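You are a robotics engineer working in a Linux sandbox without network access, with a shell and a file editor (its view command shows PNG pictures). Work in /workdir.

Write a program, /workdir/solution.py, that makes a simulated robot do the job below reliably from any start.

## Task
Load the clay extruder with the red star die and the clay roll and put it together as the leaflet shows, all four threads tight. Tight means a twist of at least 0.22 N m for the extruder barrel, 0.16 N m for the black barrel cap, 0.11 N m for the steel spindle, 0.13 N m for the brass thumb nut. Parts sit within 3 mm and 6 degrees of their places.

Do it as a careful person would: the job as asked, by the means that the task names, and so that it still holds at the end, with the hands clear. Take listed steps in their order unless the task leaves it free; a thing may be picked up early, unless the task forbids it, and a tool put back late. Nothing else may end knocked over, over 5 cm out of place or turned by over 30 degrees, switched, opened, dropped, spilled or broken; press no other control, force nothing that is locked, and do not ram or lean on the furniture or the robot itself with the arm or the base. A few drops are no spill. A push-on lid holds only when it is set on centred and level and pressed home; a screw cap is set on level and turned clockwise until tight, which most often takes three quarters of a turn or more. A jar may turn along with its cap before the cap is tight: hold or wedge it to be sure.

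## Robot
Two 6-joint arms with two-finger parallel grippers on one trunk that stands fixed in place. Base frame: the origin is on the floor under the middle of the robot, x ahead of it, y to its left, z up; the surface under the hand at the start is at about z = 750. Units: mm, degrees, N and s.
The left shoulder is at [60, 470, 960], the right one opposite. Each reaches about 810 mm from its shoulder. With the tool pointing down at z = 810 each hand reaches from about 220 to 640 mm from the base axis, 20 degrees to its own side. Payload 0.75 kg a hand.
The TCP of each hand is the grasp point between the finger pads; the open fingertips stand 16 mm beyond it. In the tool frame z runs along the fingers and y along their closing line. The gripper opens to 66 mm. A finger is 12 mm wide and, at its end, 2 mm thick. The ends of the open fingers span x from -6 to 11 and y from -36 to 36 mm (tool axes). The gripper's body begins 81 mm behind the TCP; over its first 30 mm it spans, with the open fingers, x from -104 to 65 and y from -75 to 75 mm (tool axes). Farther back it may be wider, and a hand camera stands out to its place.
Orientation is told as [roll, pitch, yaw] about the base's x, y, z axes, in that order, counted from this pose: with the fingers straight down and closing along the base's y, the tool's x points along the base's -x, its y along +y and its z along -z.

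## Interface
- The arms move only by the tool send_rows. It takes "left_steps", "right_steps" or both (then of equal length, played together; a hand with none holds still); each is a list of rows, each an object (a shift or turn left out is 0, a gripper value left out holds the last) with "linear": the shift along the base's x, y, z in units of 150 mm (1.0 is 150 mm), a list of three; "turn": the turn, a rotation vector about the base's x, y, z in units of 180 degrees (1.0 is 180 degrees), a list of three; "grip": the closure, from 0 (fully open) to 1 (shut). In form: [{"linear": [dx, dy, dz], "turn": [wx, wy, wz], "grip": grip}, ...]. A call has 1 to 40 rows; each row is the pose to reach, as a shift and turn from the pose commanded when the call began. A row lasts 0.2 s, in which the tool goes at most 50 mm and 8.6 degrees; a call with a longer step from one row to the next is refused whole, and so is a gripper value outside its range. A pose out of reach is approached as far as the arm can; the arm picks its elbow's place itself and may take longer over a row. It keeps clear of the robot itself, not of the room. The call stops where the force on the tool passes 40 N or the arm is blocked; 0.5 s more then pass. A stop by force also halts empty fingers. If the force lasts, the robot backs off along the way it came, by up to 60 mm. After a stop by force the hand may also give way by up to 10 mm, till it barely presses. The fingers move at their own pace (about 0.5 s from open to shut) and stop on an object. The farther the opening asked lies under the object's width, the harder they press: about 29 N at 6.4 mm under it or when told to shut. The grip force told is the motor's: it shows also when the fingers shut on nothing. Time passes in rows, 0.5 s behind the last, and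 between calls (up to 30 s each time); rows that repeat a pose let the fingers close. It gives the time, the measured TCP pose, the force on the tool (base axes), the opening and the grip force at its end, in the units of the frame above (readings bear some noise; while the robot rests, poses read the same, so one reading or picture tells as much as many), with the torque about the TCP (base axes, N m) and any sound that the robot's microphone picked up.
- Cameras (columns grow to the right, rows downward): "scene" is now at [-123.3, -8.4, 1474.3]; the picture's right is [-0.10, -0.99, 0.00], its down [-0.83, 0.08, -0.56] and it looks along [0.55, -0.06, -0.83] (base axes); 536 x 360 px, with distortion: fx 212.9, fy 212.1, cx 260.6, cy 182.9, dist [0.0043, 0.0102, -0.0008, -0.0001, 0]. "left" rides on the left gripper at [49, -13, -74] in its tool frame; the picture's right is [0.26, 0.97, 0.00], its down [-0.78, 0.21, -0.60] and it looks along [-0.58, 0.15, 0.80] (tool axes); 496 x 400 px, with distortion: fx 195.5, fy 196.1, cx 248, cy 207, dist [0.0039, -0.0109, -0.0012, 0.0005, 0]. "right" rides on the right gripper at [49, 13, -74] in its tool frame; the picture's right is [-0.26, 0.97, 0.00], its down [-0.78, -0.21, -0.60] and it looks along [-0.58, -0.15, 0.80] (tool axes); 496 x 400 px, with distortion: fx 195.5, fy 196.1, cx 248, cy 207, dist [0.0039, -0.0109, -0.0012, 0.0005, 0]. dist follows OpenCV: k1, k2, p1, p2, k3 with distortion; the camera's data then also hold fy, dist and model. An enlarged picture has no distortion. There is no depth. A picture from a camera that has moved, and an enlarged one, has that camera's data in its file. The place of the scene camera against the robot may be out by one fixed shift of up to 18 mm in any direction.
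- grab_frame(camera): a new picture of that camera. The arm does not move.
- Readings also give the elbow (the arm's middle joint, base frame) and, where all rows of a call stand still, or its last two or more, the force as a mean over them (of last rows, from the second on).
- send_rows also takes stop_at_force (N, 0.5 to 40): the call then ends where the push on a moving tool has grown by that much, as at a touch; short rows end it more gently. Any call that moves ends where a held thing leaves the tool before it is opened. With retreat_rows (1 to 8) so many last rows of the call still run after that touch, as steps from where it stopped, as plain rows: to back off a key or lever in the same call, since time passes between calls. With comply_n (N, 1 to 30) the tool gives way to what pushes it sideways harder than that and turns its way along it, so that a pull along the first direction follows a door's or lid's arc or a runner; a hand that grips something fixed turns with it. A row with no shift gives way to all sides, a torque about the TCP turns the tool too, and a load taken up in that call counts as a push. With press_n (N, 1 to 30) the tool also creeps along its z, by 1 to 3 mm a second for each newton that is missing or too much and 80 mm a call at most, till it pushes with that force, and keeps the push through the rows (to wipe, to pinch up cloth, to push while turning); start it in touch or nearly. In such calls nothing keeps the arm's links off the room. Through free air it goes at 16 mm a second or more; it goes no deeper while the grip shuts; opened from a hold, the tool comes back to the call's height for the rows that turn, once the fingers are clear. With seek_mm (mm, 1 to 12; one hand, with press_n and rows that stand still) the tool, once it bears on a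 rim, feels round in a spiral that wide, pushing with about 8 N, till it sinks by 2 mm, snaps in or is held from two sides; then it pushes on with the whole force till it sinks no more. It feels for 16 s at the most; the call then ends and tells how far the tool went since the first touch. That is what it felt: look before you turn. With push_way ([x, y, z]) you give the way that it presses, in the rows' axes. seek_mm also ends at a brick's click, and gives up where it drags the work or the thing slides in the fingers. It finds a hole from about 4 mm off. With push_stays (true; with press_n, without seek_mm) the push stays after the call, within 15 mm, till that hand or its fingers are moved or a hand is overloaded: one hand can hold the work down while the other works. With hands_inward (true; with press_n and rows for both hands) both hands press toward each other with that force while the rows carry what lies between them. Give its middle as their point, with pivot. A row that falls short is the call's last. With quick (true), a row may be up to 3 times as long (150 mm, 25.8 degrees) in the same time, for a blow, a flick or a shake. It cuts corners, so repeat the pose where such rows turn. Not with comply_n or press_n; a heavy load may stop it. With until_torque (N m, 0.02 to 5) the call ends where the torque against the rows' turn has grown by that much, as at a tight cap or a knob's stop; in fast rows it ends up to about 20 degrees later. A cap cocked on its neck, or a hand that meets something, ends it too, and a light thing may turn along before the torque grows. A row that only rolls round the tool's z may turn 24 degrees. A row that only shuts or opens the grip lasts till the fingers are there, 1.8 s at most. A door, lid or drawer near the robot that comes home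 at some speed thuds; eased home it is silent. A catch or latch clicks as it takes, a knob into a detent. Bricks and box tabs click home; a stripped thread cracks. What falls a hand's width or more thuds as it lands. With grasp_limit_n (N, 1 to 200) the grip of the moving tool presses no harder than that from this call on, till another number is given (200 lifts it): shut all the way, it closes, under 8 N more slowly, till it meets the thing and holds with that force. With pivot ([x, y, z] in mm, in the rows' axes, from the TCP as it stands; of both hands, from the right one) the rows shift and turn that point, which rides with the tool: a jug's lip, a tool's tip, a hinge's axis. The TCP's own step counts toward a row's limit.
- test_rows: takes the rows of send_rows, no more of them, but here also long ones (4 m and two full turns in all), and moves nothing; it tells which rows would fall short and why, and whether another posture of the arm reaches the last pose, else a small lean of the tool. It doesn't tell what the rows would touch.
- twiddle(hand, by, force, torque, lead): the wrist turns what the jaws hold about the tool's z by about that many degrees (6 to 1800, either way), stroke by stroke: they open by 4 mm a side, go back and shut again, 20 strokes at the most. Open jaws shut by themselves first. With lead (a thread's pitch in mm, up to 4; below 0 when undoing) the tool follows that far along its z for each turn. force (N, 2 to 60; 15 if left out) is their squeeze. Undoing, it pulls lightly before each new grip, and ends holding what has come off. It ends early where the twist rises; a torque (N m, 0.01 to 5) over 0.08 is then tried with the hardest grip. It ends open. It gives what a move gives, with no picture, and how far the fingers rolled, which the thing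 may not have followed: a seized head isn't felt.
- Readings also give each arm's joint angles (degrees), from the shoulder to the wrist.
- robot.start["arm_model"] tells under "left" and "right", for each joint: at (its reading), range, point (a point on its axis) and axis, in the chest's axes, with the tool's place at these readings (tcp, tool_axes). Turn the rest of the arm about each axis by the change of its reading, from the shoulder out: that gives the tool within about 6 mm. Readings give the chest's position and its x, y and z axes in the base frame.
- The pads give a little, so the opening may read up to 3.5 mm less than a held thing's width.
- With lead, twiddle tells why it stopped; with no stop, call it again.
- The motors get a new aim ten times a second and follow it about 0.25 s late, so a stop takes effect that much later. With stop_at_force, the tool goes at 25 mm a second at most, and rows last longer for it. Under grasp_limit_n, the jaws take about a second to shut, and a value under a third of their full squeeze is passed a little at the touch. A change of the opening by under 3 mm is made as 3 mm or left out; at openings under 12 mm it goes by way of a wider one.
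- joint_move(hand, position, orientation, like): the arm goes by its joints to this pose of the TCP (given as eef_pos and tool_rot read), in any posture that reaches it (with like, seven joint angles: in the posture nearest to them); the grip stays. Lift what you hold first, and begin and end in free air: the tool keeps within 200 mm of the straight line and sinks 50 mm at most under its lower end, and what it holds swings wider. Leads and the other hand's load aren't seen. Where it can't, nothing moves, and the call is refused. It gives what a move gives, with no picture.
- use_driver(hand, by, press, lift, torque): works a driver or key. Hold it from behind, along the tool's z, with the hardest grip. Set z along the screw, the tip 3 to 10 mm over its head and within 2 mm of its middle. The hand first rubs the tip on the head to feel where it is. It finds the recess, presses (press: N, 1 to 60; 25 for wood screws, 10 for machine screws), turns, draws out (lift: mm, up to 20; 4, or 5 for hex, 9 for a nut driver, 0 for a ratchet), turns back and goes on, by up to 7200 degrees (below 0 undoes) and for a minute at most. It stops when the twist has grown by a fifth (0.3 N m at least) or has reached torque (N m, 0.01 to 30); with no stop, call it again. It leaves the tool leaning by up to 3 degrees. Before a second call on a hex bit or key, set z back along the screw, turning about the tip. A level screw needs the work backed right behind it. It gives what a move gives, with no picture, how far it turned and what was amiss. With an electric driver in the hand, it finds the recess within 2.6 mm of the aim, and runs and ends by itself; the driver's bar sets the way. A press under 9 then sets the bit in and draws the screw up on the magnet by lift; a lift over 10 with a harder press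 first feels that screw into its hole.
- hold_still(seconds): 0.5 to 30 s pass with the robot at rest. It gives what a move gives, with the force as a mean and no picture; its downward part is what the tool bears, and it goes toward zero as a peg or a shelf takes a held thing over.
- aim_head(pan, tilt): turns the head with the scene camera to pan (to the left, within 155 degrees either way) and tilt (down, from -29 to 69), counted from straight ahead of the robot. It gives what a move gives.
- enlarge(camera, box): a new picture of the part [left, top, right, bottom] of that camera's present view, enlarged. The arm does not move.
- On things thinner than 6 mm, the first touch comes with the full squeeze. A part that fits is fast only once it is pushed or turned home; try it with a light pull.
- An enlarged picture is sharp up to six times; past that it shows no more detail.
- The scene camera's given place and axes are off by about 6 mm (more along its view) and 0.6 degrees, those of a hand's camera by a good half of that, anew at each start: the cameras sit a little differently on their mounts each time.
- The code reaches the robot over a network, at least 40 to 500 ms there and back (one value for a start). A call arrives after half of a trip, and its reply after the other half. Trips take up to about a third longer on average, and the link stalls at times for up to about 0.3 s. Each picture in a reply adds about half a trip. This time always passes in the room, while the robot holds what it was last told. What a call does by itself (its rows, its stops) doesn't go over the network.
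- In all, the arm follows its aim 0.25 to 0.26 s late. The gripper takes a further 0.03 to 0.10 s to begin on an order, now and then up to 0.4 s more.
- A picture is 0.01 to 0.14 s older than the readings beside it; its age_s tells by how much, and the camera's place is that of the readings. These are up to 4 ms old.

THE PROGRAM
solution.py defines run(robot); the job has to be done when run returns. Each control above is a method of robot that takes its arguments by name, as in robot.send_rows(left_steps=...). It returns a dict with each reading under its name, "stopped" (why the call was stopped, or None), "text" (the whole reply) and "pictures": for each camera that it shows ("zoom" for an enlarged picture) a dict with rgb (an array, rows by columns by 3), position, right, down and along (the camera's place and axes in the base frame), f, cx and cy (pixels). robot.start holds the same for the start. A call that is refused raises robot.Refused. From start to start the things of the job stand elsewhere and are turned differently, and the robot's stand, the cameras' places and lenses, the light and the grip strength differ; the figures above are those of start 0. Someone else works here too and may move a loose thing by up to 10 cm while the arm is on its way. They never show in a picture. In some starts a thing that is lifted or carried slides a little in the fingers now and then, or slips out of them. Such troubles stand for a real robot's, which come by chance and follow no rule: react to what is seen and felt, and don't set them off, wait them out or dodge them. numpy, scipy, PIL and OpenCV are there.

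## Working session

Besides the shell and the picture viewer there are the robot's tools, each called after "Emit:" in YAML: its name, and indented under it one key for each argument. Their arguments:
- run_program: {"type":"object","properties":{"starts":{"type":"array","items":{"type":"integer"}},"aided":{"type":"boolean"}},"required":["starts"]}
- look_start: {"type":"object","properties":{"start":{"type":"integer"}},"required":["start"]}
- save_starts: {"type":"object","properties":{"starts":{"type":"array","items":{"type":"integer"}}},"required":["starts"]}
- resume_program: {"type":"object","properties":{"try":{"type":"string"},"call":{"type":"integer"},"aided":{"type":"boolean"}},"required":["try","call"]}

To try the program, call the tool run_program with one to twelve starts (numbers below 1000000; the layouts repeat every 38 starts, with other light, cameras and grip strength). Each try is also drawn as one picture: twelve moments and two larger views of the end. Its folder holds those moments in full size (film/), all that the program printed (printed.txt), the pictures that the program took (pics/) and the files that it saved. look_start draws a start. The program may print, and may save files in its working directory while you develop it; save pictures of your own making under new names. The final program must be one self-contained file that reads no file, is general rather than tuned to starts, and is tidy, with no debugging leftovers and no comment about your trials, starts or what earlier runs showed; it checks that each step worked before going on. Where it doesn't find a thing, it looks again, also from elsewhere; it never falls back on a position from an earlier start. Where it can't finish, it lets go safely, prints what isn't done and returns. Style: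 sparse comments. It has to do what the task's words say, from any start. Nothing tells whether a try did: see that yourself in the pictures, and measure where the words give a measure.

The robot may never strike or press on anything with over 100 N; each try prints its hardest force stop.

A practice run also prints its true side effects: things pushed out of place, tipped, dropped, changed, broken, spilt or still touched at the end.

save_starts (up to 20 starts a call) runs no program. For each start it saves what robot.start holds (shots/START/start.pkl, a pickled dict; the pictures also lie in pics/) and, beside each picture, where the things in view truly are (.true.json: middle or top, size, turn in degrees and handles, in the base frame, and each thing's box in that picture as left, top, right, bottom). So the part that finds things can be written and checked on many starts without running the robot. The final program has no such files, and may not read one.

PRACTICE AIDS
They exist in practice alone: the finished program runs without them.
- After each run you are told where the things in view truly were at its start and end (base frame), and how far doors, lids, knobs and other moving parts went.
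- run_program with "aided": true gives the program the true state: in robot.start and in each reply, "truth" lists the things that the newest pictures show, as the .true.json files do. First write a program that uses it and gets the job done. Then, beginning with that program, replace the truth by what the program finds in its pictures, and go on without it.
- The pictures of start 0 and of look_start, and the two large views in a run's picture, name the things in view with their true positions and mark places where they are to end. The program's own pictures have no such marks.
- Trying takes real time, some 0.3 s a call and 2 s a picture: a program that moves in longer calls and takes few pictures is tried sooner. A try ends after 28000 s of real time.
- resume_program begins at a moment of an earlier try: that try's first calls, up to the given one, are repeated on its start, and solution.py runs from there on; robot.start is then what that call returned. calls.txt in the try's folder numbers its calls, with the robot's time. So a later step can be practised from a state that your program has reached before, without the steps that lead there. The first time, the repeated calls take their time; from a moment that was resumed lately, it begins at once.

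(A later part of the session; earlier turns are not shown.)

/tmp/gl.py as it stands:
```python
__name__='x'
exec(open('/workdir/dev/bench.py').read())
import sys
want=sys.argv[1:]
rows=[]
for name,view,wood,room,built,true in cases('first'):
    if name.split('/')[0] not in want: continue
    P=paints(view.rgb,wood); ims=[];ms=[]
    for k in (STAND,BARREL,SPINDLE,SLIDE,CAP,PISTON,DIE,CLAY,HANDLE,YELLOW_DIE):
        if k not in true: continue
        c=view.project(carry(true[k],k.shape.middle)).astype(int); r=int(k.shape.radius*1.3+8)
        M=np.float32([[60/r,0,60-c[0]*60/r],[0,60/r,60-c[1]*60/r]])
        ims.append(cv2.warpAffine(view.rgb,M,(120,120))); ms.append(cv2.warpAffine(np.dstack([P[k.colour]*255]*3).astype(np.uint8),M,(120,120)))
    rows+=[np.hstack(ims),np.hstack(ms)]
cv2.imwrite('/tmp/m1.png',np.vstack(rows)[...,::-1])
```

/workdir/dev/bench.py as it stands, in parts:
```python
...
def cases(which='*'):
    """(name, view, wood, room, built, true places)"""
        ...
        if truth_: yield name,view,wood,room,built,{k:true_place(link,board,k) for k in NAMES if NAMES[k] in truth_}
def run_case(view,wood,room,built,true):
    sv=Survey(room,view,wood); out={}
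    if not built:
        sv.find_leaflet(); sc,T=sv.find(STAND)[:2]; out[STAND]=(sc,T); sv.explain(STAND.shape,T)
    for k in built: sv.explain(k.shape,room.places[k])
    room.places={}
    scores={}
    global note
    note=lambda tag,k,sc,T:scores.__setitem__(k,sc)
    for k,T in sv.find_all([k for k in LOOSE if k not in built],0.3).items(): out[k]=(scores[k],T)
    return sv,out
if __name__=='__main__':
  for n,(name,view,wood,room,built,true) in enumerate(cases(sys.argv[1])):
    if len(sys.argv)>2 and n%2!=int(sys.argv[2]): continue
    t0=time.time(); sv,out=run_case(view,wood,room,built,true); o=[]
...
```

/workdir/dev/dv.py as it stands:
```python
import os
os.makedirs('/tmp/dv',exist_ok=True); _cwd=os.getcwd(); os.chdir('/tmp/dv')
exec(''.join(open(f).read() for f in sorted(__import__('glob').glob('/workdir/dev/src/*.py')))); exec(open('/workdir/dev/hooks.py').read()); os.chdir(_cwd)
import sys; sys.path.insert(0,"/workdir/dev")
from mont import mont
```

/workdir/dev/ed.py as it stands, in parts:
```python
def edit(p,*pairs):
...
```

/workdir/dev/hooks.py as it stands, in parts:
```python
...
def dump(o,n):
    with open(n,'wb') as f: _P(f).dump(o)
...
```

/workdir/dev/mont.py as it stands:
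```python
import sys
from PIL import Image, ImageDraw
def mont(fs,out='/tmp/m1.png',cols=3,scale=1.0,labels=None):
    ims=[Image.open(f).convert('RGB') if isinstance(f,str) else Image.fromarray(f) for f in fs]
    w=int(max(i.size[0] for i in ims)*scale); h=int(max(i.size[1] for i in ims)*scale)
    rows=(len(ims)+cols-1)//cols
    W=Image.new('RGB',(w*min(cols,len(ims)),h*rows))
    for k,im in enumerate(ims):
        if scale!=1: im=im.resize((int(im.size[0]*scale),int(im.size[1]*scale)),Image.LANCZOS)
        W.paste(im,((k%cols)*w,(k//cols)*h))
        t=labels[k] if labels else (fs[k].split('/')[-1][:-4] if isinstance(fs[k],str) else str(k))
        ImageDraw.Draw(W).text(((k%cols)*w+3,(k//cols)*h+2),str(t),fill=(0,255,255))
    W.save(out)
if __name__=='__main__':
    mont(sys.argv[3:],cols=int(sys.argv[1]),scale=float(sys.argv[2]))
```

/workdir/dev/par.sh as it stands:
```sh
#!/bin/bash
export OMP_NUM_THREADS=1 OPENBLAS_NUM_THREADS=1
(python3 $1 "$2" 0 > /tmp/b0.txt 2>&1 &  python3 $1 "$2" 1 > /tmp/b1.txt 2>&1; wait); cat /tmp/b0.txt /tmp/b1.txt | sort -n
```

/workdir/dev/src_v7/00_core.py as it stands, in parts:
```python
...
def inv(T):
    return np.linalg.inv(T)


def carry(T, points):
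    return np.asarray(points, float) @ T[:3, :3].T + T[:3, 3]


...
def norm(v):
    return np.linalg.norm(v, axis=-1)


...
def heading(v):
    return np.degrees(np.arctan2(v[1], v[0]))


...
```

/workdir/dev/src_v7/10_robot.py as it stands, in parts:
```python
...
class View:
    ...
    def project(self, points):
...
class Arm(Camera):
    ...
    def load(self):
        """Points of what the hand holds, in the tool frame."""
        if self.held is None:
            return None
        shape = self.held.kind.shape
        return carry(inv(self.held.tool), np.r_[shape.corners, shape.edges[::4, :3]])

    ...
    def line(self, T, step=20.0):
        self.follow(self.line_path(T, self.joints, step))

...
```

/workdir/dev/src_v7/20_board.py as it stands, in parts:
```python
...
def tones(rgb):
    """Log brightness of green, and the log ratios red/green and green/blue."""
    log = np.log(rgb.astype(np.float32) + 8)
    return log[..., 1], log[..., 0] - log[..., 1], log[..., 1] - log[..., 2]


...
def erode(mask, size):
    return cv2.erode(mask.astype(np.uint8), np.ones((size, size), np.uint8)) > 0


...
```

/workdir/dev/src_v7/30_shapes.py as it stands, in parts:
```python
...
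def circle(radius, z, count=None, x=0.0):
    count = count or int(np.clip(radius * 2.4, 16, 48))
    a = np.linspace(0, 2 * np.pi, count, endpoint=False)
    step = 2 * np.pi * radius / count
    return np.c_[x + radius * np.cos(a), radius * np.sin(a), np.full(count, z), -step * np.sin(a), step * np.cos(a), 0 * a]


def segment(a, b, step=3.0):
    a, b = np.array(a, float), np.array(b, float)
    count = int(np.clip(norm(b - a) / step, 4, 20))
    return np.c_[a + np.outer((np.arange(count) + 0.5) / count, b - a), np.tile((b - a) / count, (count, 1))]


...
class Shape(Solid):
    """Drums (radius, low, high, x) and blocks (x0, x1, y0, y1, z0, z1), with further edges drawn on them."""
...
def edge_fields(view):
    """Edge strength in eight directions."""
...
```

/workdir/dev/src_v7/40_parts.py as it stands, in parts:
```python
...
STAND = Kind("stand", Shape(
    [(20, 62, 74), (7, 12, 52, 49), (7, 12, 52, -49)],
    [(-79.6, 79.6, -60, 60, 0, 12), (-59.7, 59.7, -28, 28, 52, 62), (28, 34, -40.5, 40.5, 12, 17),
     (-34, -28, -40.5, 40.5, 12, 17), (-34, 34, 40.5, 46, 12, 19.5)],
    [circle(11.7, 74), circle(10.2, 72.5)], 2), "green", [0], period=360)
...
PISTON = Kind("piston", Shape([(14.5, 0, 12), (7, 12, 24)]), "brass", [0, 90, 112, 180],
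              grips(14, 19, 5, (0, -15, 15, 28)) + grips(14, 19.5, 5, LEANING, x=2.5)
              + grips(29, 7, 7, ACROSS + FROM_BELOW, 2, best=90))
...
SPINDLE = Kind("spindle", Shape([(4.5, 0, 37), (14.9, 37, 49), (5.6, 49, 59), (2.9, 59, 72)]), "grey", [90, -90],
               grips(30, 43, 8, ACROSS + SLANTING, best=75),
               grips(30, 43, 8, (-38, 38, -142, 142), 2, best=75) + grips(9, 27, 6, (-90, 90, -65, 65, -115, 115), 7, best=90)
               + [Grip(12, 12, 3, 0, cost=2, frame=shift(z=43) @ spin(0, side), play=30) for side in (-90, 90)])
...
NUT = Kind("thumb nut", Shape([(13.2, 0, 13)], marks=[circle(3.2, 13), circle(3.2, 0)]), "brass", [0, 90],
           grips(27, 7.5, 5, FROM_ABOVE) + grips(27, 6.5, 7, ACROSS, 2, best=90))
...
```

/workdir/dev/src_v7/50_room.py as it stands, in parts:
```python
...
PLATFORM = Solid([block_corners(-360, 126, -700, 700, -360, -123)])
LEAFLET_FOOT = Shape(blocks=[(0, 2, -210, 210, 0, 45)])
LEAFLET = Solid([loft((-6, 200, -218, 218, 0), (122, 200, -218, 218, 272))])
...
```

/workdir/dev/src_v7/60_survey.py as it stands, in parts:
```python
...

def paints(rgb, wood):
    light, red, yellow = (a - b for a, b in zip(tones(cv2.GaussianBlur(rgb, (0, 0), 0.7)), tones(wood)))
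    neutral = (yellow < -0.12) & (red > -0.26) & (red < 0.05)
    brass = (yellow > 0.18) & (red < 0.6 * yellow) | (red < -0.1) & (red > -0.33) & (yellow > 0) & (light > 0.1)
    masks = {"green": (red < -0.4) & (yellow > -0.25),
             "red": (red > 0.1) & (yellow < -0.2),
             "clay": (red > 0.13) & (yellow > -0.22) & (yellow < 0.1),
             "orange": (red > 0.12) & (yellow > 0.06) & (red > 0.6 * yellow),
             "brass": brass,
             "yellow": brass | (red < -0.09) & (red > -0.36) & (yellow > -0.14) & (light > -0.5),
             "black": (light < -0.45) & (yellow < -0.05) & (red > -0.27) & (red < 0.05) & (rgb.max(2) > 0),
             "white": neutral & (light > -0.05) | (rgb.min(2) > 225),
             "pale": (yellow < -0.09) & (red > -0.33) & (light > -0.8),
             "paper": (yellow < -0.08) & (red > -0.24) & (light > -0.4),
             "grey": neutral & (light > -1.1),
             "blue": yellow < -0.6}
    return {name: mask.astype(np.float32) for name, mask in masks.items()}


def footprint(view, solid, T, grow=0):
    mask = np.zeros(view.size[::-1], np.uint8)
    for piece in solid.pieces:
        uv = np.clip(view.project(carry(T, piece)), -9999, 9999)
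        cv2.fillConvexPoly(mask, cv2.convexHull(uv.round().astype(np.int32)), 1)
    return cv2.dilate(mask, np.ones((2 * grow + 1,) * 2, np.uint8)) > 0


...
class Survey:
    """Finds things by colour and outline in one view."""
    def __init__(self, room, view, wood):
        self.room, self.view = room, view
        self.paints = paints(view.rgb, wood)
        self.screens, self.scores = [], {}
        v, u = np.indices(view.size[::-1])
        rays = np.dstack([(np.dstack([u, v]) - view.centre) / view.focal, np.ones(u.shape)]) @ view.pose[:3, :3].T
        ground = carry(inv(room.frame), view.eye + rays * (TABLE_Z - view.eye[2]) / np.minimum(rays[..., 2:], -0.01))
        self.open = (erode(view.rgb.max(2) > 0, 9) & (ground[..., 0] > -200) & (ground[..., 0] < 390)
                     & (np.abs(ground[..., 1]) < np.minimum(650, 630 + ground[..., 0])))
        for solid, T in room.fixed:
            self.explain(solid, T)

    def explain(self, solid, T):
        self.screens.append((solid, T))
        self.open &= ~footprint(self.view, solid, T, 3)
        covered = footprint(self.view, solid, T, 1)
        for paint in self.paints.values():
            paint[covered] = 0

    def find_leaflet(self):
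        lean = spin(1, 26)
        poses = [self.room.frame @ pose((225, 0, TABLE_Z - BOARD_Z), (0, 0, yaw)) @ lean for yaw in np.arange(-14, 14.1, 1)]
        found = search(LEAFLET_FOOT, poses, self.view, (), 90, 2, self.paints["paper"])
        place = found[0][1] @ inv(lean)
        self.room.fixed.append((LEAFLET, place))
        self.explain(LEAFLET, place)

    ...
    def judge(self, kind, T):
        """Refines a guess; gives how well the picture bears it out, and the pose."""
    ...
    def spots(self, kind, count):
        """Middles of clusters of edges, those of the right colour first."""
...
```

View /tmp/m1.png

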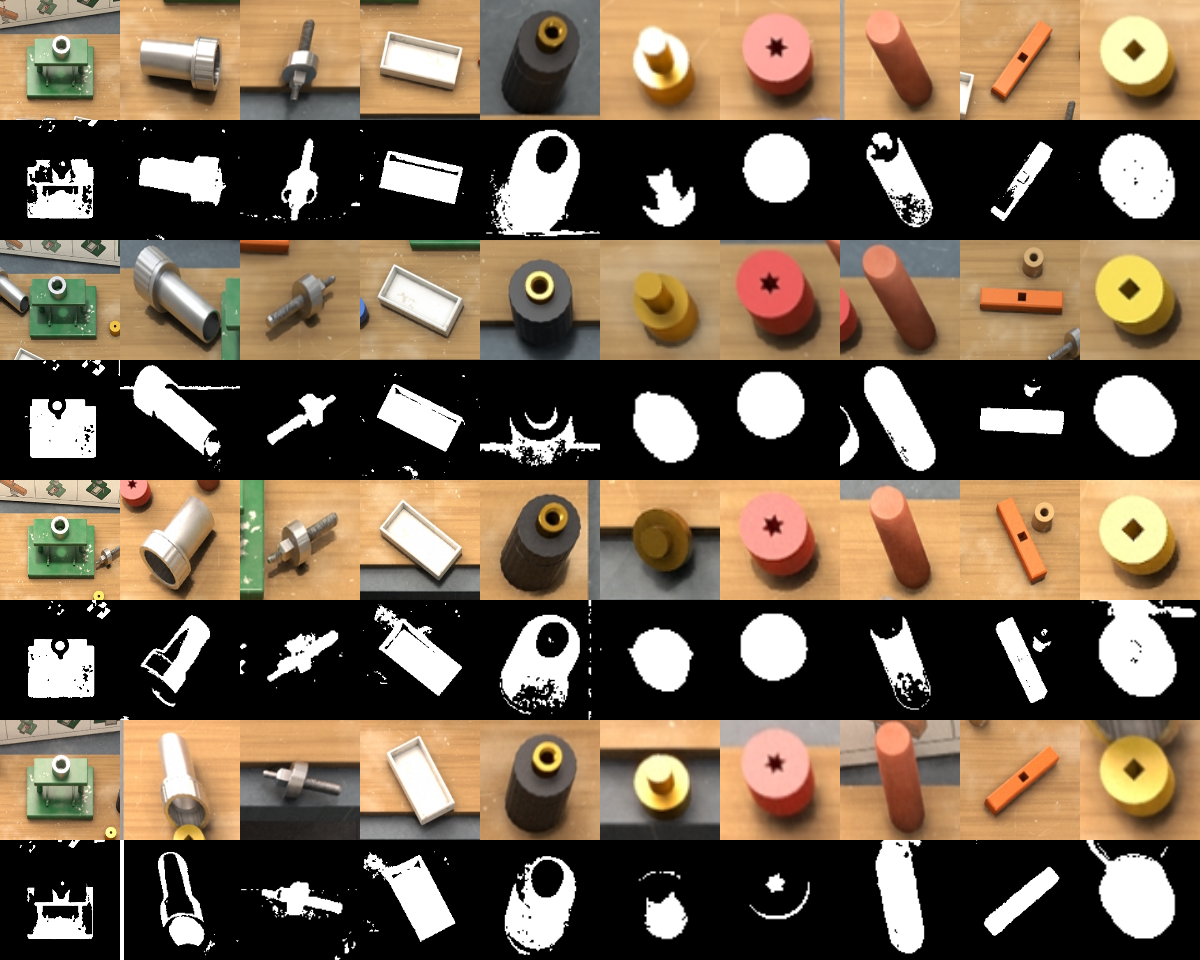

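```bash
cd /workdir/dev; cat > /tmp/gl2.py <<'E'
__name__='x'
exec(open('/workdir/dev/bench.py').read())
import pickle
seen=set(); data=collections.defaultdict(list) if 0 else {}
for name,view,wood,room,built,true in cases('first'):
    s=name.split('/')[0].split('start')[1]
    if s in seen: continue
    seen.add(s)
    sv=Survey(room,view,wood); sv.find_leaflet()
    rgb=cv2.GaussianBlur(view.rgb,(0,0),0.7)
    t=np.dstack([a-b for a,b in zip(tones(rgb),tones(wood))]+[rgb.min(2),rgb.max(2)])
    allm=np.zeros(rgb.shape[:2],bool); fp={}
    for k,T in true.items():
        sc,T2=sv.judge(k,T); fp[k]=footprint(view,k.shape,T2 if sc>0.4 else T); allm|=footprint(view,k.shape,T2 if sc>0.4 else T,4)
    for k,m in fp.items():
        for o,mo in fp.items():
            if o is not k: m=m&~mo
        data.setdefault(k.name,[]).append((s,t[erode(m,3)]))
    data.setdefault('bg',[]).append((s,t[sv.open&~allm][::40]))
pickle.dump(data,open('/tmp/tones.pkl','wb')); print(len(seen))
E
python3 /tmp/gl2.py; cat > /tmp/gl3.py <<'E'
import pickle,numpy as np,cv2
d=pickle.load(open('/tmp/tones.pkl','rb'))
ims=[]
for k,l in d.items():
    t=np.concatenate([x[np.random.randint(len(x),size=3000)] for s,x in l if len(x)])
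    im=np.zeros((300,300,3),np.uint8)
    h=np.zeros((300,300)); L=np.zeros((300,300))
    x=np.clip((t[:,1]*150+130).astype(int),0,299); y=np.clip((150-t[:,2]*150).astype(int),0,299)
    np.add.at(h,(y,x),1); np.add.at(L,(y,x),t[:,0]); L/=np.maximum(h,1)
    col=cv2.applyColorMap(np.clip((L+1.5)*120,0,255).astype(np.uint8),cv2.COLORMAP_JET)
    im=(col*np.clip(np.log1p(h)/4,0,1)[...,None]).astype(np.uint8)
    for v in np.arange(-0.8,1.2,0.2): im[:,int(round(v*150+130))]=np.maximum(im[:,int(round(v*150+130))],50+60*(abs(v)<.01))
    for v in np.arange(-0.8,1,0.2): im[int(round(150-v*150))]=np.maximum(im[int(round(150-v*150))],50+60*(abs(v)<.01))
    cv2.putText(im,k,(3,13),0,0.5,(255,255,255),1); ims.append(im)
while len(ims)%5: ims.append(0*ims[0])
cv2.imwrite('/tmp/m1.png',np.vstack([np.hstack(ims[i:i+5]) for i in range(0,len(ims),5)]))
E
python3 /tmp/gl3.py
```

```text
31
```

View /tmp/m1.png

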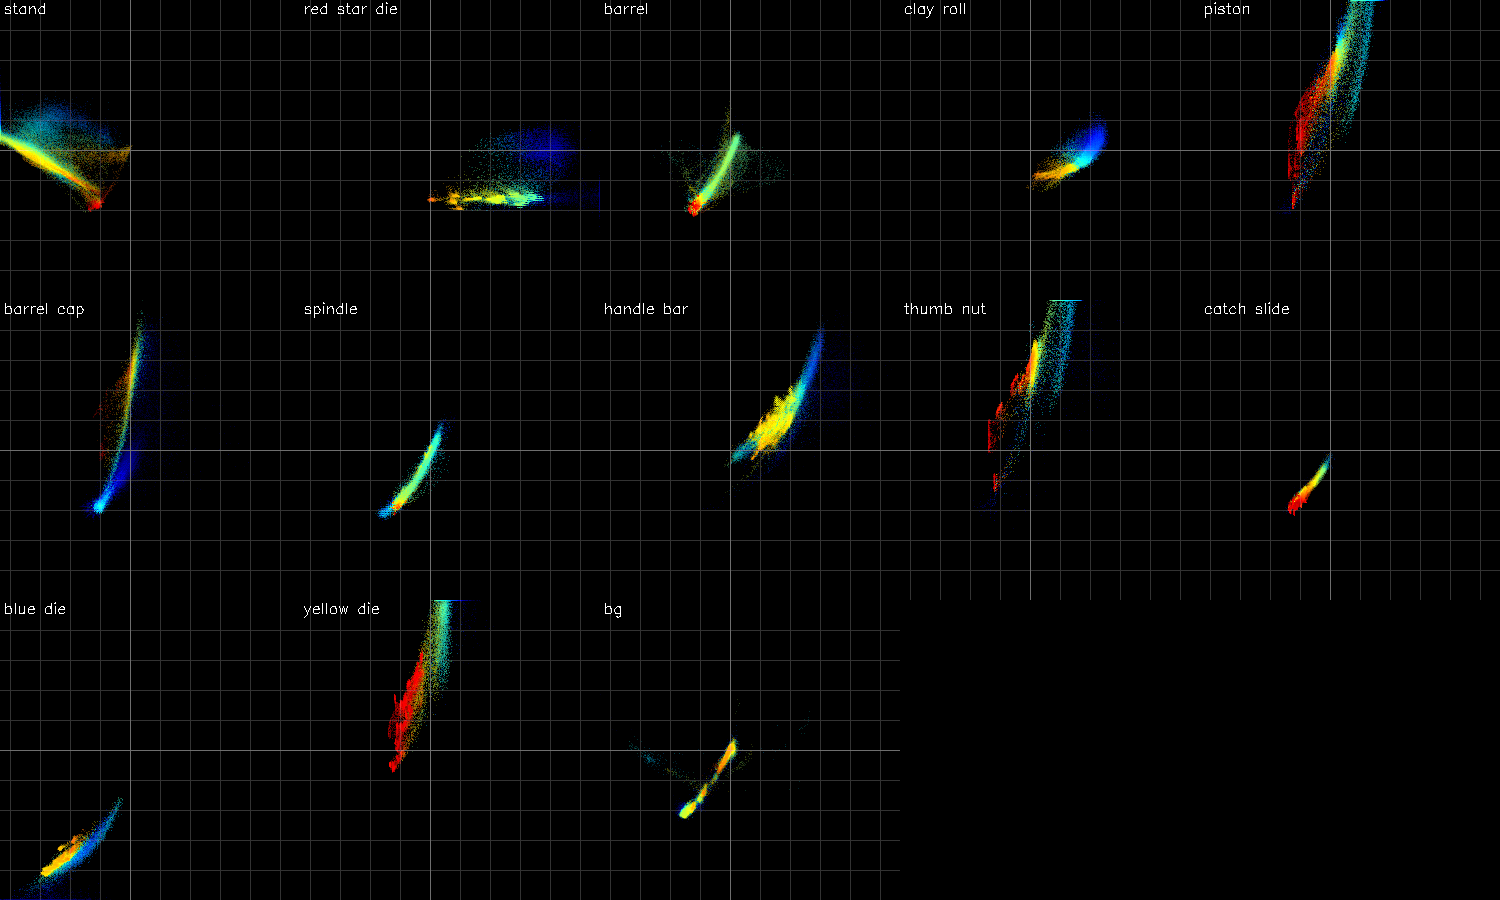

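```bash
cd /workdir/dev; cat > /tmp/gl4.py <<'E'
import pickle,numpy as np,cv2
d=pickle.load(open('/tmp/tones.pkl','rb'))
np.set_printoptions(precision=2,suppress=True,linewidth=200)
for i,(s,bg) in enumerate(d['bg']):
    tb=bg[(bg[:,2]<-0.3)&(bg[:,1]<-0.15)]
    o=[s,'table',np.percentile(tb[:,0],[5,50,95]),np.percentile(tb[:,1],[50,95])]
    for k in ('barrel cap','spindle'):
        t=[x for ss,x in d[k] if ss==s][0]; t=t[t[:,2]<-0.2]
        if len(t): o+=[k[-3:],np.percentile(t[:,0],[20,50,80]),np.percentile(t[:,1],[20,50])]
    print(*o)
E
python3 /tmp/gl4.py
```

```text
0 table [-0.54 -0.23 -0.12] [-0.3  -0.24] cap [-0.95 -0.81 -0.77] [-0.21 -0.21] dle [-0.79 -0.23  0.06] [-0.21 -0.2 ]
1 table [-0.5  -0.21 -0.08] [-0.3  -0.25] cap [-0.79 -0.68 -0.64] [-0.22 -0.21] dle [-0.39 -0.23 -0.09] [-0.21 -0.19]
11 table [-1.34 -0.25 -0.16] [-0.3  -0.19] cap [-0.84 -0.75 -0.71] [-0.21 -0.2 ] dle [-0.41 -0.23  0.17] [-0.2  -0.16]
13 table [-0.53 -0.23 -0.05] [-0.29 -0.26] cap [-0.68 -0.56 -0.51] [-0.21 -0.2 ] dle [-0.44 -0.31 -0.04] [-0.21 -0.19]
16 table [-0.51 -0.23 -0.1 ] [-0.3 -0.2] cap [-0.83 -0.63 -0.6 ] [-0.21 -0.2 ] dle [-0.86 -0.47  0.  ] [-0.26 -0.22]
18 table [-0.6  -0.26  0.07] [-0.27 -0.24] cap [-1.71 -1.31 -0.8 ] [-0.21 -0.19] dle [-0.81 -0.44 -0.01] [-0.25 -0.21]
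2 table [-0.61 -0.24 -0.07] [-0.29 -0.26] cap [-1.05 -0.84 -0.8 ] [-0.21 -0.2 ] dle [-0.93 -0.44  0.11] [-0.21 -0.2 ]
3 table [-0.6  -0.25 -0.15] [-0.3  -0.27] cap [-1.68 -0.37 -0.32] [-0.24 -0.2 ] dle [-0.42 -0.22  0.06] [-0.2  -0.18]
4 table [-0.53 -0.22 -0.09] [-0.28 -0.25] cap [-0.99 -0.84 -0.79] [-0.22 -0.2 ] dle [-0.41 -0.04  0.18] [-0.23 -0.2 ]
7 table [-1.01 -0.22 -0.09] [-0.3 -0.2] cap [-1.15 -0.88 -0.82] [-0.21 -0.2 ] dle [-0.3  -0.08  0.12] [-0.21 -0.2 ]
8 table [-0.54 -0.2  -0.1 ] [-0.29 -0.26] cap [-1.35 -0.71 -0.65] [-0.24 -0.21] dle [-0.25  0.08  0.25] [-0.2  -0.19]
9 table [-0.56 -0.24 -0.15] [-0.3  -0.21] cap [-1.68 -0.65 -0.55] [-0.25 -0.21] dle [-0.36 -0.22  0.03] [-0.2  -0.19]
6 table [-0.63 -0.22  0.01] [-0.29 -0.22] cap [-1.03 -0.81 -0.76] [-0.23 -0.22] dle [-0.63 -0.35  0.01] [-0.22 -0.21]
12 table [-0.5  -0.25 -0.16] [-0.31 -0.22] cap [-1.04 -0.83 -0.78] [-0.22 -0.21] dle [-0.47 -0.21  0.22] [-0.2  -0.18]
5 table [-0.49 -0.24 -0.1 ] [-0.3  -0.27] cap [-0.89 -0.75 -0.71] [-0.22 -0.21] dle [-0.4  -0.23 -0.09] [-0.21 -0.19]
10 table [-0.57 -0.22 -0.14] [-0.29 -0.25] cap [-0.95 -0.8  -0.76] [-0.21 -0.2 ] dle [-0.34 -0.09  0.17] [-0.21 -0.19]
17 table [-0.51 -0.25 -0.16] [-0.3  -0.28] cap [-0.78 -0.67 -0.63] [-0.22 -0.21] dle [-0.5  -0.25  0.21] [-0.21 -0.2 ]
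19 table [-0.51 -0.25 -0.11] [-0.3  -0.26] cap [-0.82 -0.7  -0.66] [-0.22 -0.21] dle [-1.02 -0.36  0.04] [-0.25 -0.21]
14 table [-0.51 -0.21 -0.1 ] [-0.3  -0.25] cap [-0.77 -0.64 -0.61] [-0.2 -0.2] dle [-0.42 -0.22  0.13] [-0.21 -0.2 ]
38 table [-0.77 -0.23  0.04] [-0.27 -0.24] cap [-1.14 -0.9  -0.84] [-0.22 -0.21] dle [-0.69 -0.2   0.04] [-0.22 -0.2 ]
43 table [-0.56 -0.2   0.03] [-0.28 -0.26] cap [-0.92 -0.78 -0.74] [-0.2  -0.19] dle [-0.4  -0.24 -0.08] [-0.19 -0.18]
44 table [-0.59 -0.21 -0.05] [-0.28 -0.23] cap [-0.76 -0.63 -0.58] [-0.2 -0.2] dle [-0.78 -0.48 -0.04] [-0.22 -0.2 ]
45 table [-1.22 -0.27 -0.19] [-0.3 -0.2] cap [-0.99 -0.84 -0.81] [-0.23 -0.21] dle [-0.45 -0.2   0.  ] [-0.21 -0.2 ]
47 table [-0.53 -0.21 -0.04] [-0.28 -0.21] cap [-1.63 -0.75 -0.57] [-0.22 -0.21] dle [-0.36 -0.23  0.03] [-0.2  -0.18]
48 table [-0.66 -0.23 -0.06] [-0.29 -0.26] cap [-1.03 -0.82 -0.78] [-0.21 -0.2 ] dle [-0.31 -0.08  0.22] [-0.21 -0.19]
51 table [-0.47 -0.25 -0.17] [-0.31 -0.28] cap [-0.66 -0.55 -0.52] [-0.22 -0.21] dle [-0.44 -0.29  0.  ] [-0.22 -0.21]
53 table [-0.48 -0.23 -0.15] [-0.3  -0.21] cap [-0.78 -0.69 -0.66] [-0.21 -0.2 ] dle [-0.47 -0.25  0.16] [-0.2  -0.19]
54 table [-0.66 -0.2   0.02] [-0.27 -0.25] cap [-0.69 -0.55 -0.51] [-0.2 -0.2] dle [-0.89 -0.53  0.02] [-0.27 -0.21]
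55 table [-0.7  -0.23 -0.04] [-0.28 -0.25] cap [-0.72 -0.61 -0.56] [-0.21 -0.2 ] dle [-0.39 -0.14  0.18] [-0.21 -0.2 ]
56 table [-0.57 -0.27  0.09] [-0.26 -0.2 ] cap [-1.63 -1.25 -0.84] [-0.21 -0.19] dle [-0.81 -0.47 -0.05] [-0.25 -0.2 ]
57 table [-0.56 -0.22  0.08] [-0.26 -0.2 ] cap [-0.75 -0.53 -0.45] [-0.19 -0.18] dle [-0.85 -0.18  0.13] [-0.22 -0.2 ]
```

```bash
cd /workdir/dev; sed -i 's/    if len(sys.argv)>2 and n%2!=int(sys.argv\[2\]): continue/    if len(sys.argv)>2 and n%2!=int(sys.argv[2]): continue/' bench.py; python3 - <<'E'
s=open('bench.py').read()
s=s.replace("def run_case(","def uniq():\n    seen=set()\n    for c in list(cases('first'))[::-1]:\n        s=c[0].split('/')[0].split('start')[1]\n        if s not in seen: seen.add(s); yield c\ndef run_case(")
s=s.replace("enumerate(cases(sys.argv[1]))","enumerate(uniq() if sys.argv[1]=='uniq' else cases(sys.argv[1]))")
open('bench.py','w').write(s)
E
head -5 dv.py; time ./par.sh bench.py uniq > /tmp/before.txt; cat /tmp/before.txt
```

```text
import os
os.makedirs('/tmp/dv',exist_ok=True); _cwd=os.getcwd(); os.chdir('/tmp/dv')
exec(''.join(open(f).read() for f in sorted(__import__('glob').glob('/workdir/dev/src/*.py')))); exec(open('/workdir/dev/hooks.py').read()); os.chdir(_cwd)
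import sys; sys.path.insert(0,"/workdir/dev")
from mont import mont
035_start0/s000 8s
035_start10/s000 6s
035_start13/s000 5s
035_start17/s000 8s
035_start19/s000 bar0.69 9s
035_start5/s000 4s
035_start6/s000 6s
036_start1/s000 8s
036_start11/s000 bar0.67 9s
036_start12/s000 bar0.58 bar0.65 8s
036_start14/s000 7s
036_start16/s000 9s
036_start18/s000 sta0.66 pis0.56 14s
036_start2/s000 sli0.68 6s
036_start3/s000 cap0.51 8s
036_start4/s000 bar0.60 13s
036_start7/s000 10s
036_start8/s000 7s
036_start9/s000 sli0.69 bar0.66 12s
037_start38/s000 red0.83[6] 8s
037_start43/s000 sli0.82[7] 7s
037_start44/s000 4s
037_start45/s000 sli0.70 10s
037_start47/s000 8s
037_start48/s000 10s
037_start51/s000 5s
037_start53/s000 sli0.69 bar0.64 nut0.41 19s
037_start55/s000 pis0.64 15s
037_start56/s000 pis0.58 11s
037_start57/s000 sta0.51 red0.35 bar0.37[869] pis0.65 spi0.50[562] 26s
038_start54/s000 3s
real	2m45.131s
user	5m10.198s
sys	0m4.051s
```

```bash
cd /workdir/dev; python3 - <<'E'
from ed import edit
edit('60_survey.py',(('def paints','def footprint'),'''def paints(rgb, wood):
    """Where each colour is, judged against the board's wood. Glare pulls every colour toward white."""
    light, red, yellow = (a - b for a, b in zip(tones(cv2.GaussianBlur(rgb, (0, 0), 0.7)), tones(wood)))
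    tint, burnt = red - 0.68 * yellow, rgb.min(2) > 205
    neutral = (yellow < -0.12) & (red > -0.26) & (red < 0.05) | burnt
    brass = (yellow > 0.18) & (red < 0.6 * yellow) | (tint < -0.09) & (red > -0.33) & (light > 0.1)
    masks = {"green": (tint < -0.11) & (red + 0.3 * yellow < -0.35),
             "red": (tint > 0.14) & (yellow < -0.21) & (yellow > -0.5),
             "clay": (tint > 0.12) & (yellow > -0.24) & (yellow < 0.6 * red - 0.11),
             "orange": (red > 0.12) & (red > 0.6 * yellow) & (yellow > 0.6 * red - 0.13),
             "brass": brass + 0.5 * burnt * ~brass,
             "yellow": brass | (red < -0.09) & (red > -0.36) & (yellow > -0.14) & (light > -0.5),
             "black": neutral & (light < -0.27) & (red > -0.23) | (light < -0.45) & (yellow < -0.05) & (red > -0.27) & (red < 0.05),
             "white": neutral & (light > -0.05),
             "pale": (yellow < -0.09) & (red > -0.33) & (light > -0.8),
             "paper": (yellow < -0.08) & (red > -0.24) & (light > -0.4),
             "grey": neutral & (light > -1.1),
             "blue": yellow < -0.6}
    return {name: (mask * (rgb.max(2) > 0)).astype(np.float32) for name, mask in masks.items()}


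'''))
E
python3 /tmp/gl.py 037_start57 036_start4 036_start18 036_start3; ./par.sh bench.py uniq
```

```text
035_start0/s000 9s
035_start10/s000 7s
035_start13/s000 7s
035_start17/s000 9s
035_start19/s000 bar0.69 10s
035_start5/s000 5s
035_start6/s000 6s
036_start1/s000 9s
036_start11/s000 bar0.67 9s
036_start12/s000 bar0.65 7s
036_start14/s000 7s
036_start16/s000 nut0.73[344] pis0.81[343] 9s
036_start18/s000 9s
036_start2/s000 sli0.68 6s
036_start3/s000 7s
036_start4/s000 11s
036_start7/s000 10s
036_start8/s000 8s
036_start9/s000 sli0.69 bar0.66 14s
037_start38/s000 11s
037_start43/s000 sli0.82[7] 9s
037_start44/s000 6s
037_start45/s000 sli0.70 11s
037_start47/s000 9s
037_start48/s000 10s
037_start51/s000 6s
037_start53/s000 sli0.69 8s
037_start55/s000 11s
037_start56/s000 7s
037_start57/s000 spi0.34[417] 15s
038_start54/s000 3s
```

View /tmp/m1.png

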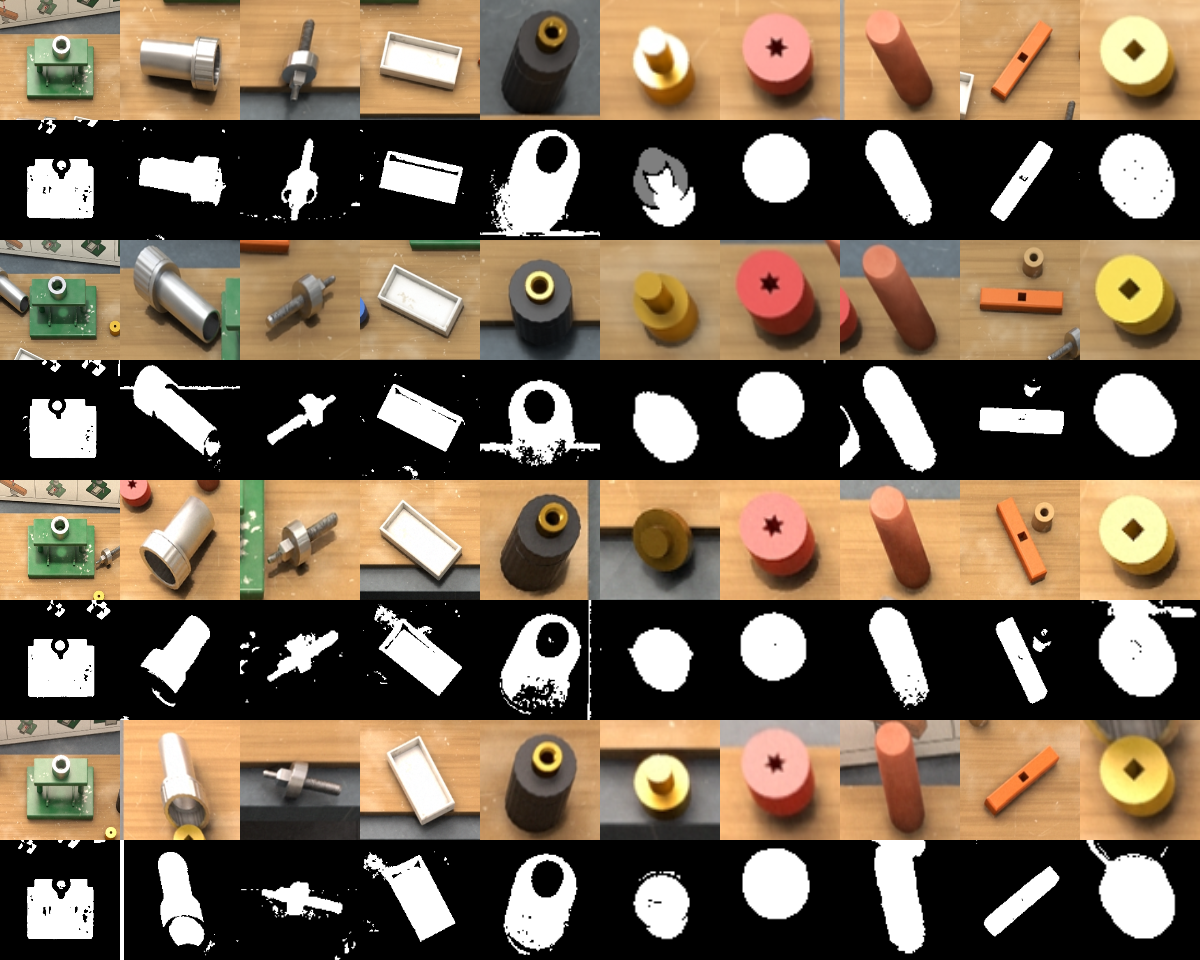

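```bash
cd /workdir/dev; cat > /tmp/g5.py <<'E'
__name__='x'
exec(open('/workdir/dev/bench.py').read())
ims=[]
for name,view,wood,room,built,true in list(cases('037_start57/s000'))+list(cases('036_start16/s000')):
    sv,out=run_case(view,wood,room,built,true)
    sv=Survey(room,view,wood); room.places={STAND:out[STAND][1]}; sv.explain(STAND.shape,out[STAND][1])
    ks=(SPINDLE,) if '57' in name else (NUT,PISTON)
    for k,(sc,T) in out.items():
        if k not in ks and k is not STAND: sv.explain(k.shape,T)
    im=view.rgb.copy()
    for k in ks:
        print(name,k.name,'true',sv.judge(k,true[k])[0],true[k][:3,3],true[k][:3,2], 'found',out[k][0],out[k][1][:3,2])
        for i,sp in enumerate(sv.spots(k,10)):
            uv=view.project(sp).astype(int); cv2.circle(im,tuple(map(int,uv)),25,(255,0,0),1); cv2.putText(im,str(i),(int(uv[0])+20,int(uv[1])-20),0,0.5,(255,0,0),2)
            print(i,sp.round(), norm(sp-carry(true[k],k.shape.middle)).round())
    ims.append(im)
    if '57' in name: ims.append(np.dstack([sv.paints['grey']*255]*3).astype(np.uint8))
cv2.imwrite('/tmp/m1.png',cv2.resize(np.vstack(ims[:2]),None,fx=0.85,fy=0.85)[...,::-1])
E
python3 /tmp/g5.py
```

```text
037_start57/s000 spindle true 0.7094047097485002 [ 302.9  -285.08  765.  ] [0.22 0.97 0.  ] found 0.336009846909582 [ 0.01 -1.    0.  ]
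0 [ 492. -563.  775.] 362.0
1 [ 668. -569.  775.] 479.0
2 [ 719. -174.  775.] 416.0
3 [678. 105. 775.] 511.0
4 [ 620. -558.  775.] 436.0
5 [662. 208. 775.] 577.0
6 [410. 394. 775.] 652.0
7 [ 718. -577.  775.] 522.0
8 [ 549. -398.  775.] 280.0
9 [ 306. -242.  775.] 14.0
036_start16/s000 thumb nut true 0.6996876656311819 [344.    4.  755.5] [0. 0. 1.] found 0.7252826548280616 [-0.  0.  1.]
0 [630. 201. 766.] 348.0
1 [609. 198. 766.] 329.0
2 [332.   4. 766.] 13.0
3 [651. 204. 766.] 366.0
4 [353.   3. 766.] 10.0
5 [343.  22. 766.] 18.0
6 [ 666. -356.  766.] 483.0
7 [342. -15. 766.] 20.0
8 [731.  98. 766.] 399.0
9 [731. -86. 766.] 398.0
036_start16/s000 piston true 0.8057381660636995 [625. 200. 760.] [0. 0. 1.] found 0.8078038268695649 [-0.5  -0.    0.87]
0 [620. 199. 772.] 5.0
1 [337.   4. 772.] 348.0
2 [646. 206. 772.] 22.0
3 [594. 197. 772.] 31.0
4 [311.   3. 772.] 371.0
5 [364.   5. 772.] 326.0
6 [ 658. -352.  772.] 553.0
7 [716.  98. 772.] 136.0
8 [ 355. -354.  772.] 616.0
9 [719.  -7. 772.] 227.0
```

View /tmp/m1.png

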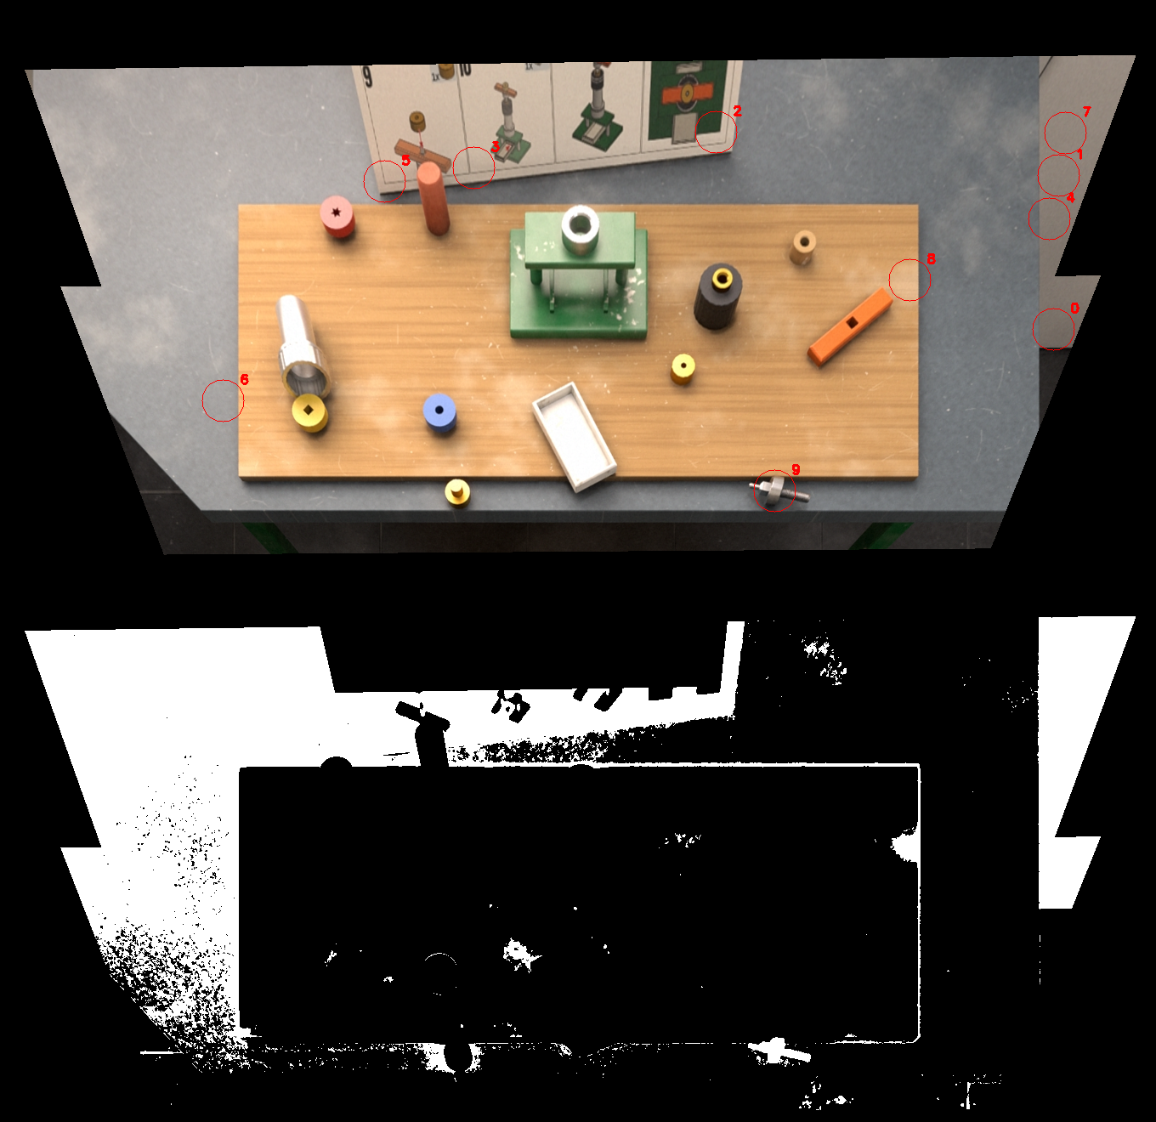

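```bash
cd /workdir/dev; cat > /tmp/g6.py <<'E'
__name__='x'
exec(open('/workdir/dev/bench.py').read())
ims=[]
for name,view,wood,room,built,true in uniq():
    room.fixed=room.fixed[:1]
    sv=Survey(room,view,wood); sv.find_leaflet(); T=room.fixed[-1][1]; L=inv(room.frame)@T
    print(name[4:11],L[:2,3].round(),round(heading(L[:,0]),1),end=' | ')
    im=view.rgb.copy(); uv=view.project(carry(T,[(0,-210,0),(0,210,0)])).astype(int); cv2.line(im,tuple(map(int,uv[0])),tuple(map(int,uv[1])),(255,0,0),3)
    im=cv2.resize(im[60:300,330:1030],None,fx=0.42,fy=0.42,interpolation=cv2.INTER_AREA); cv2.putText(im,name[9:11],(3,13),0,0.5,(255,255,0),2); ims.append(im)
while len(ims)%4: ims.append(0*ims[0])
cv2.imwrite('/tmp/m1.png',np.vstack([np.hstack(ims[i:i+4]) for i in range(0,len(ims),4)])[...,::-1])
E
python3 /tmp/g6.py
```

```text
start54 [235.   6.] 0.0 | start57 [268.  71.] 1.0 | start56 [261.  89.] 0.0 | start55 [203.  24.] 0.0 | start53 [255. -10.] 0.0 | start51 [189.  37.] 1.0 | start48 [227.  85.] -1.0 | start47 [253.  24.] 0.0 | start45 [229.  18.] -0.0 | start44 [219.   6.] 0.0 | start43 [249. -43.] 1.0 | start38 [207. -34.] 0.0 | start9/ [270.  39.] 1.0 | start8/ [221.  59.] 0.0 | start7/ [211.  39.] -0.0 | start4/ [237. -41.] -1.0 | start3/ [231. -32.] 1.0 | start2/ [195.  28.] 0.0 | start18 [247. -18.] 1.0 | start16 [255.  10.] 0.0 | start14 [249. -18.] 0.0 | start12 [245.  26.] 0.0 | start11 [158.  65.] -6.0 | start1/ [241.  18.] 0.0 | start6/ [235.   8.] 0.0 | start5/ [193. -43.] 1.0 | start19 [227.  36.] 1.0 | start17 [188.  18.] 0.0 | start13 [217.  43.] 0.0 | start10 [229.  -2.] 1.0 | start0/ [245. -39.] 0.0 | 
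```

View /tmp/m1.png

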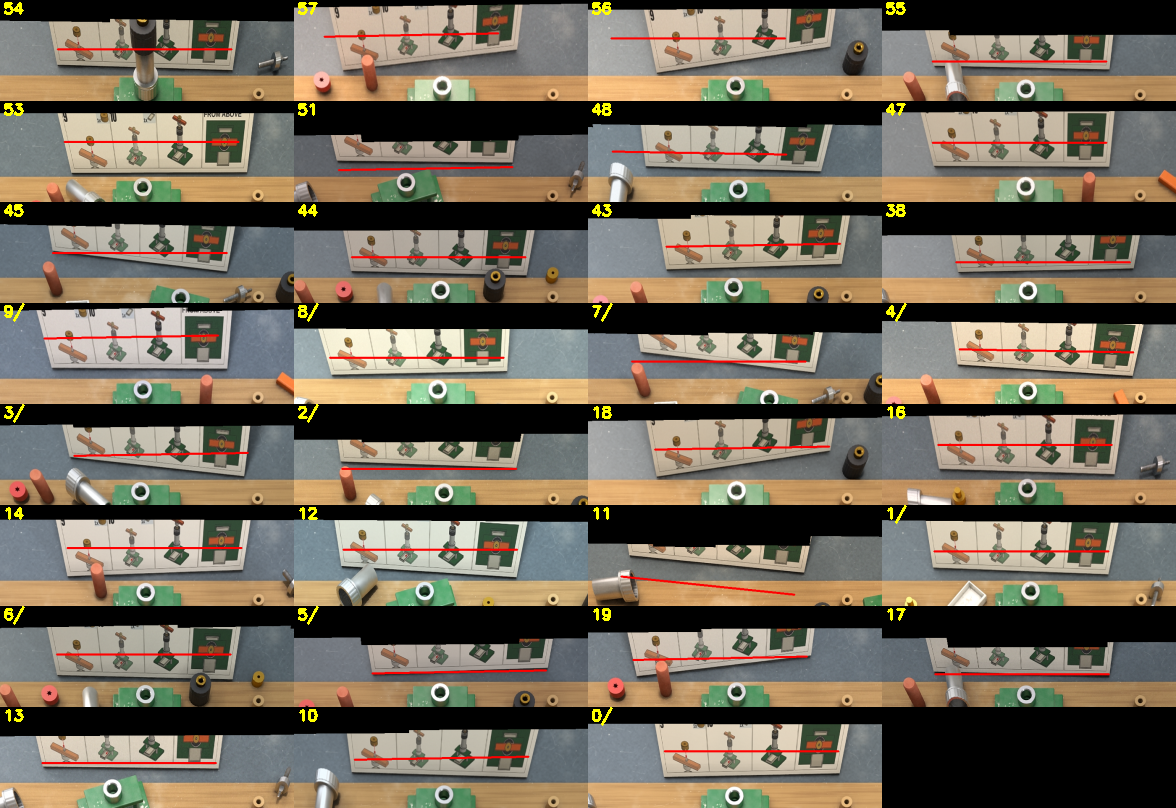

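```bash
cd /workdir/dev; python3 - <<'E'
from ed import edit
edit('50_room.py',("LEAFLET_FOOT = Shape(blocks=[(0, 2, -210, 210, 0, 45)])","""LEAFLET_FOOT = Shape([], [(0, 2, -210, 210, 0, 45)], [segment((0, -210, 0), (0, 0, 0)), segment((0, 0, 0), (0, 210, 0))]
                     + [segment((0, y, 0), (0, y, 70)) for y in (-210, 210)], rims=False)"""))
edit('60_survey.py',("""        self.open = (erode(view.rgb.max(2) > 0, 9) & (ground[..., 0] > -200) & (ground[..., 0] < 390)
                     & (np.abs(ground[..., 1]) < np.minimum(650, 630 + ground[..., 0])))
""","""        known = erode(view.rgb.max(2) > 0, 13)
        view.fields = [field * known for field in edge_fields(view)]
        self.open = known & (np.abs(ground[..., 0] - 95) < 295) & (np.abs(ground[..., 1]) < np.minimum(650, 630 + ground[..., 0]))
"""))
E
python3 /tmp/g6.py
```

```text
start54 [203.   2.] -2.0 | start57 [219.  32.] 7.0 | start56 [221. -16.] 9.0 | start55 [201.  24.] -1.0 | start53 [191. -22.] 0.0 | start51 [217.  45.] -1.0 | start48 [201.   8.] -2.0 | start47 [207.  26.] 0.0 | start45 [211.  28.] -7.0 | start44 [193.  10.] -1.0 | start43 [209. -39.] 2.0 | start38 [199. -36.] 1.0 | start9/ [207.  26.] 0.0 | start8/ [195.  49.] 1.0 | start7/ [209.  12.] -7.0 | start4/ [201. -43.] -4.0 | start3/ [213. -18.] -6.0 | start2/ [172.  16.] 0.0 | start18 [219. -16.] 9.0 | start16 [172.   2.] 0.0 | start14 [201. -14.] 2.0 | start12 [203.  26.] -4.0 | start11 [172.  41.] -0.0 | start1/ [205.  16.] -2.0 | start6/ [191.   2.] -1.0 | start5/ [209. -39.] 2.0 | start19 [219.  32.] 7.0 | start17 [201.  24.] -1.0 | start13 [217.  45.] -1.0 | start10 [201.  -2.] -2.0 | start0/ [199. -36.] 1.0 | 
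```

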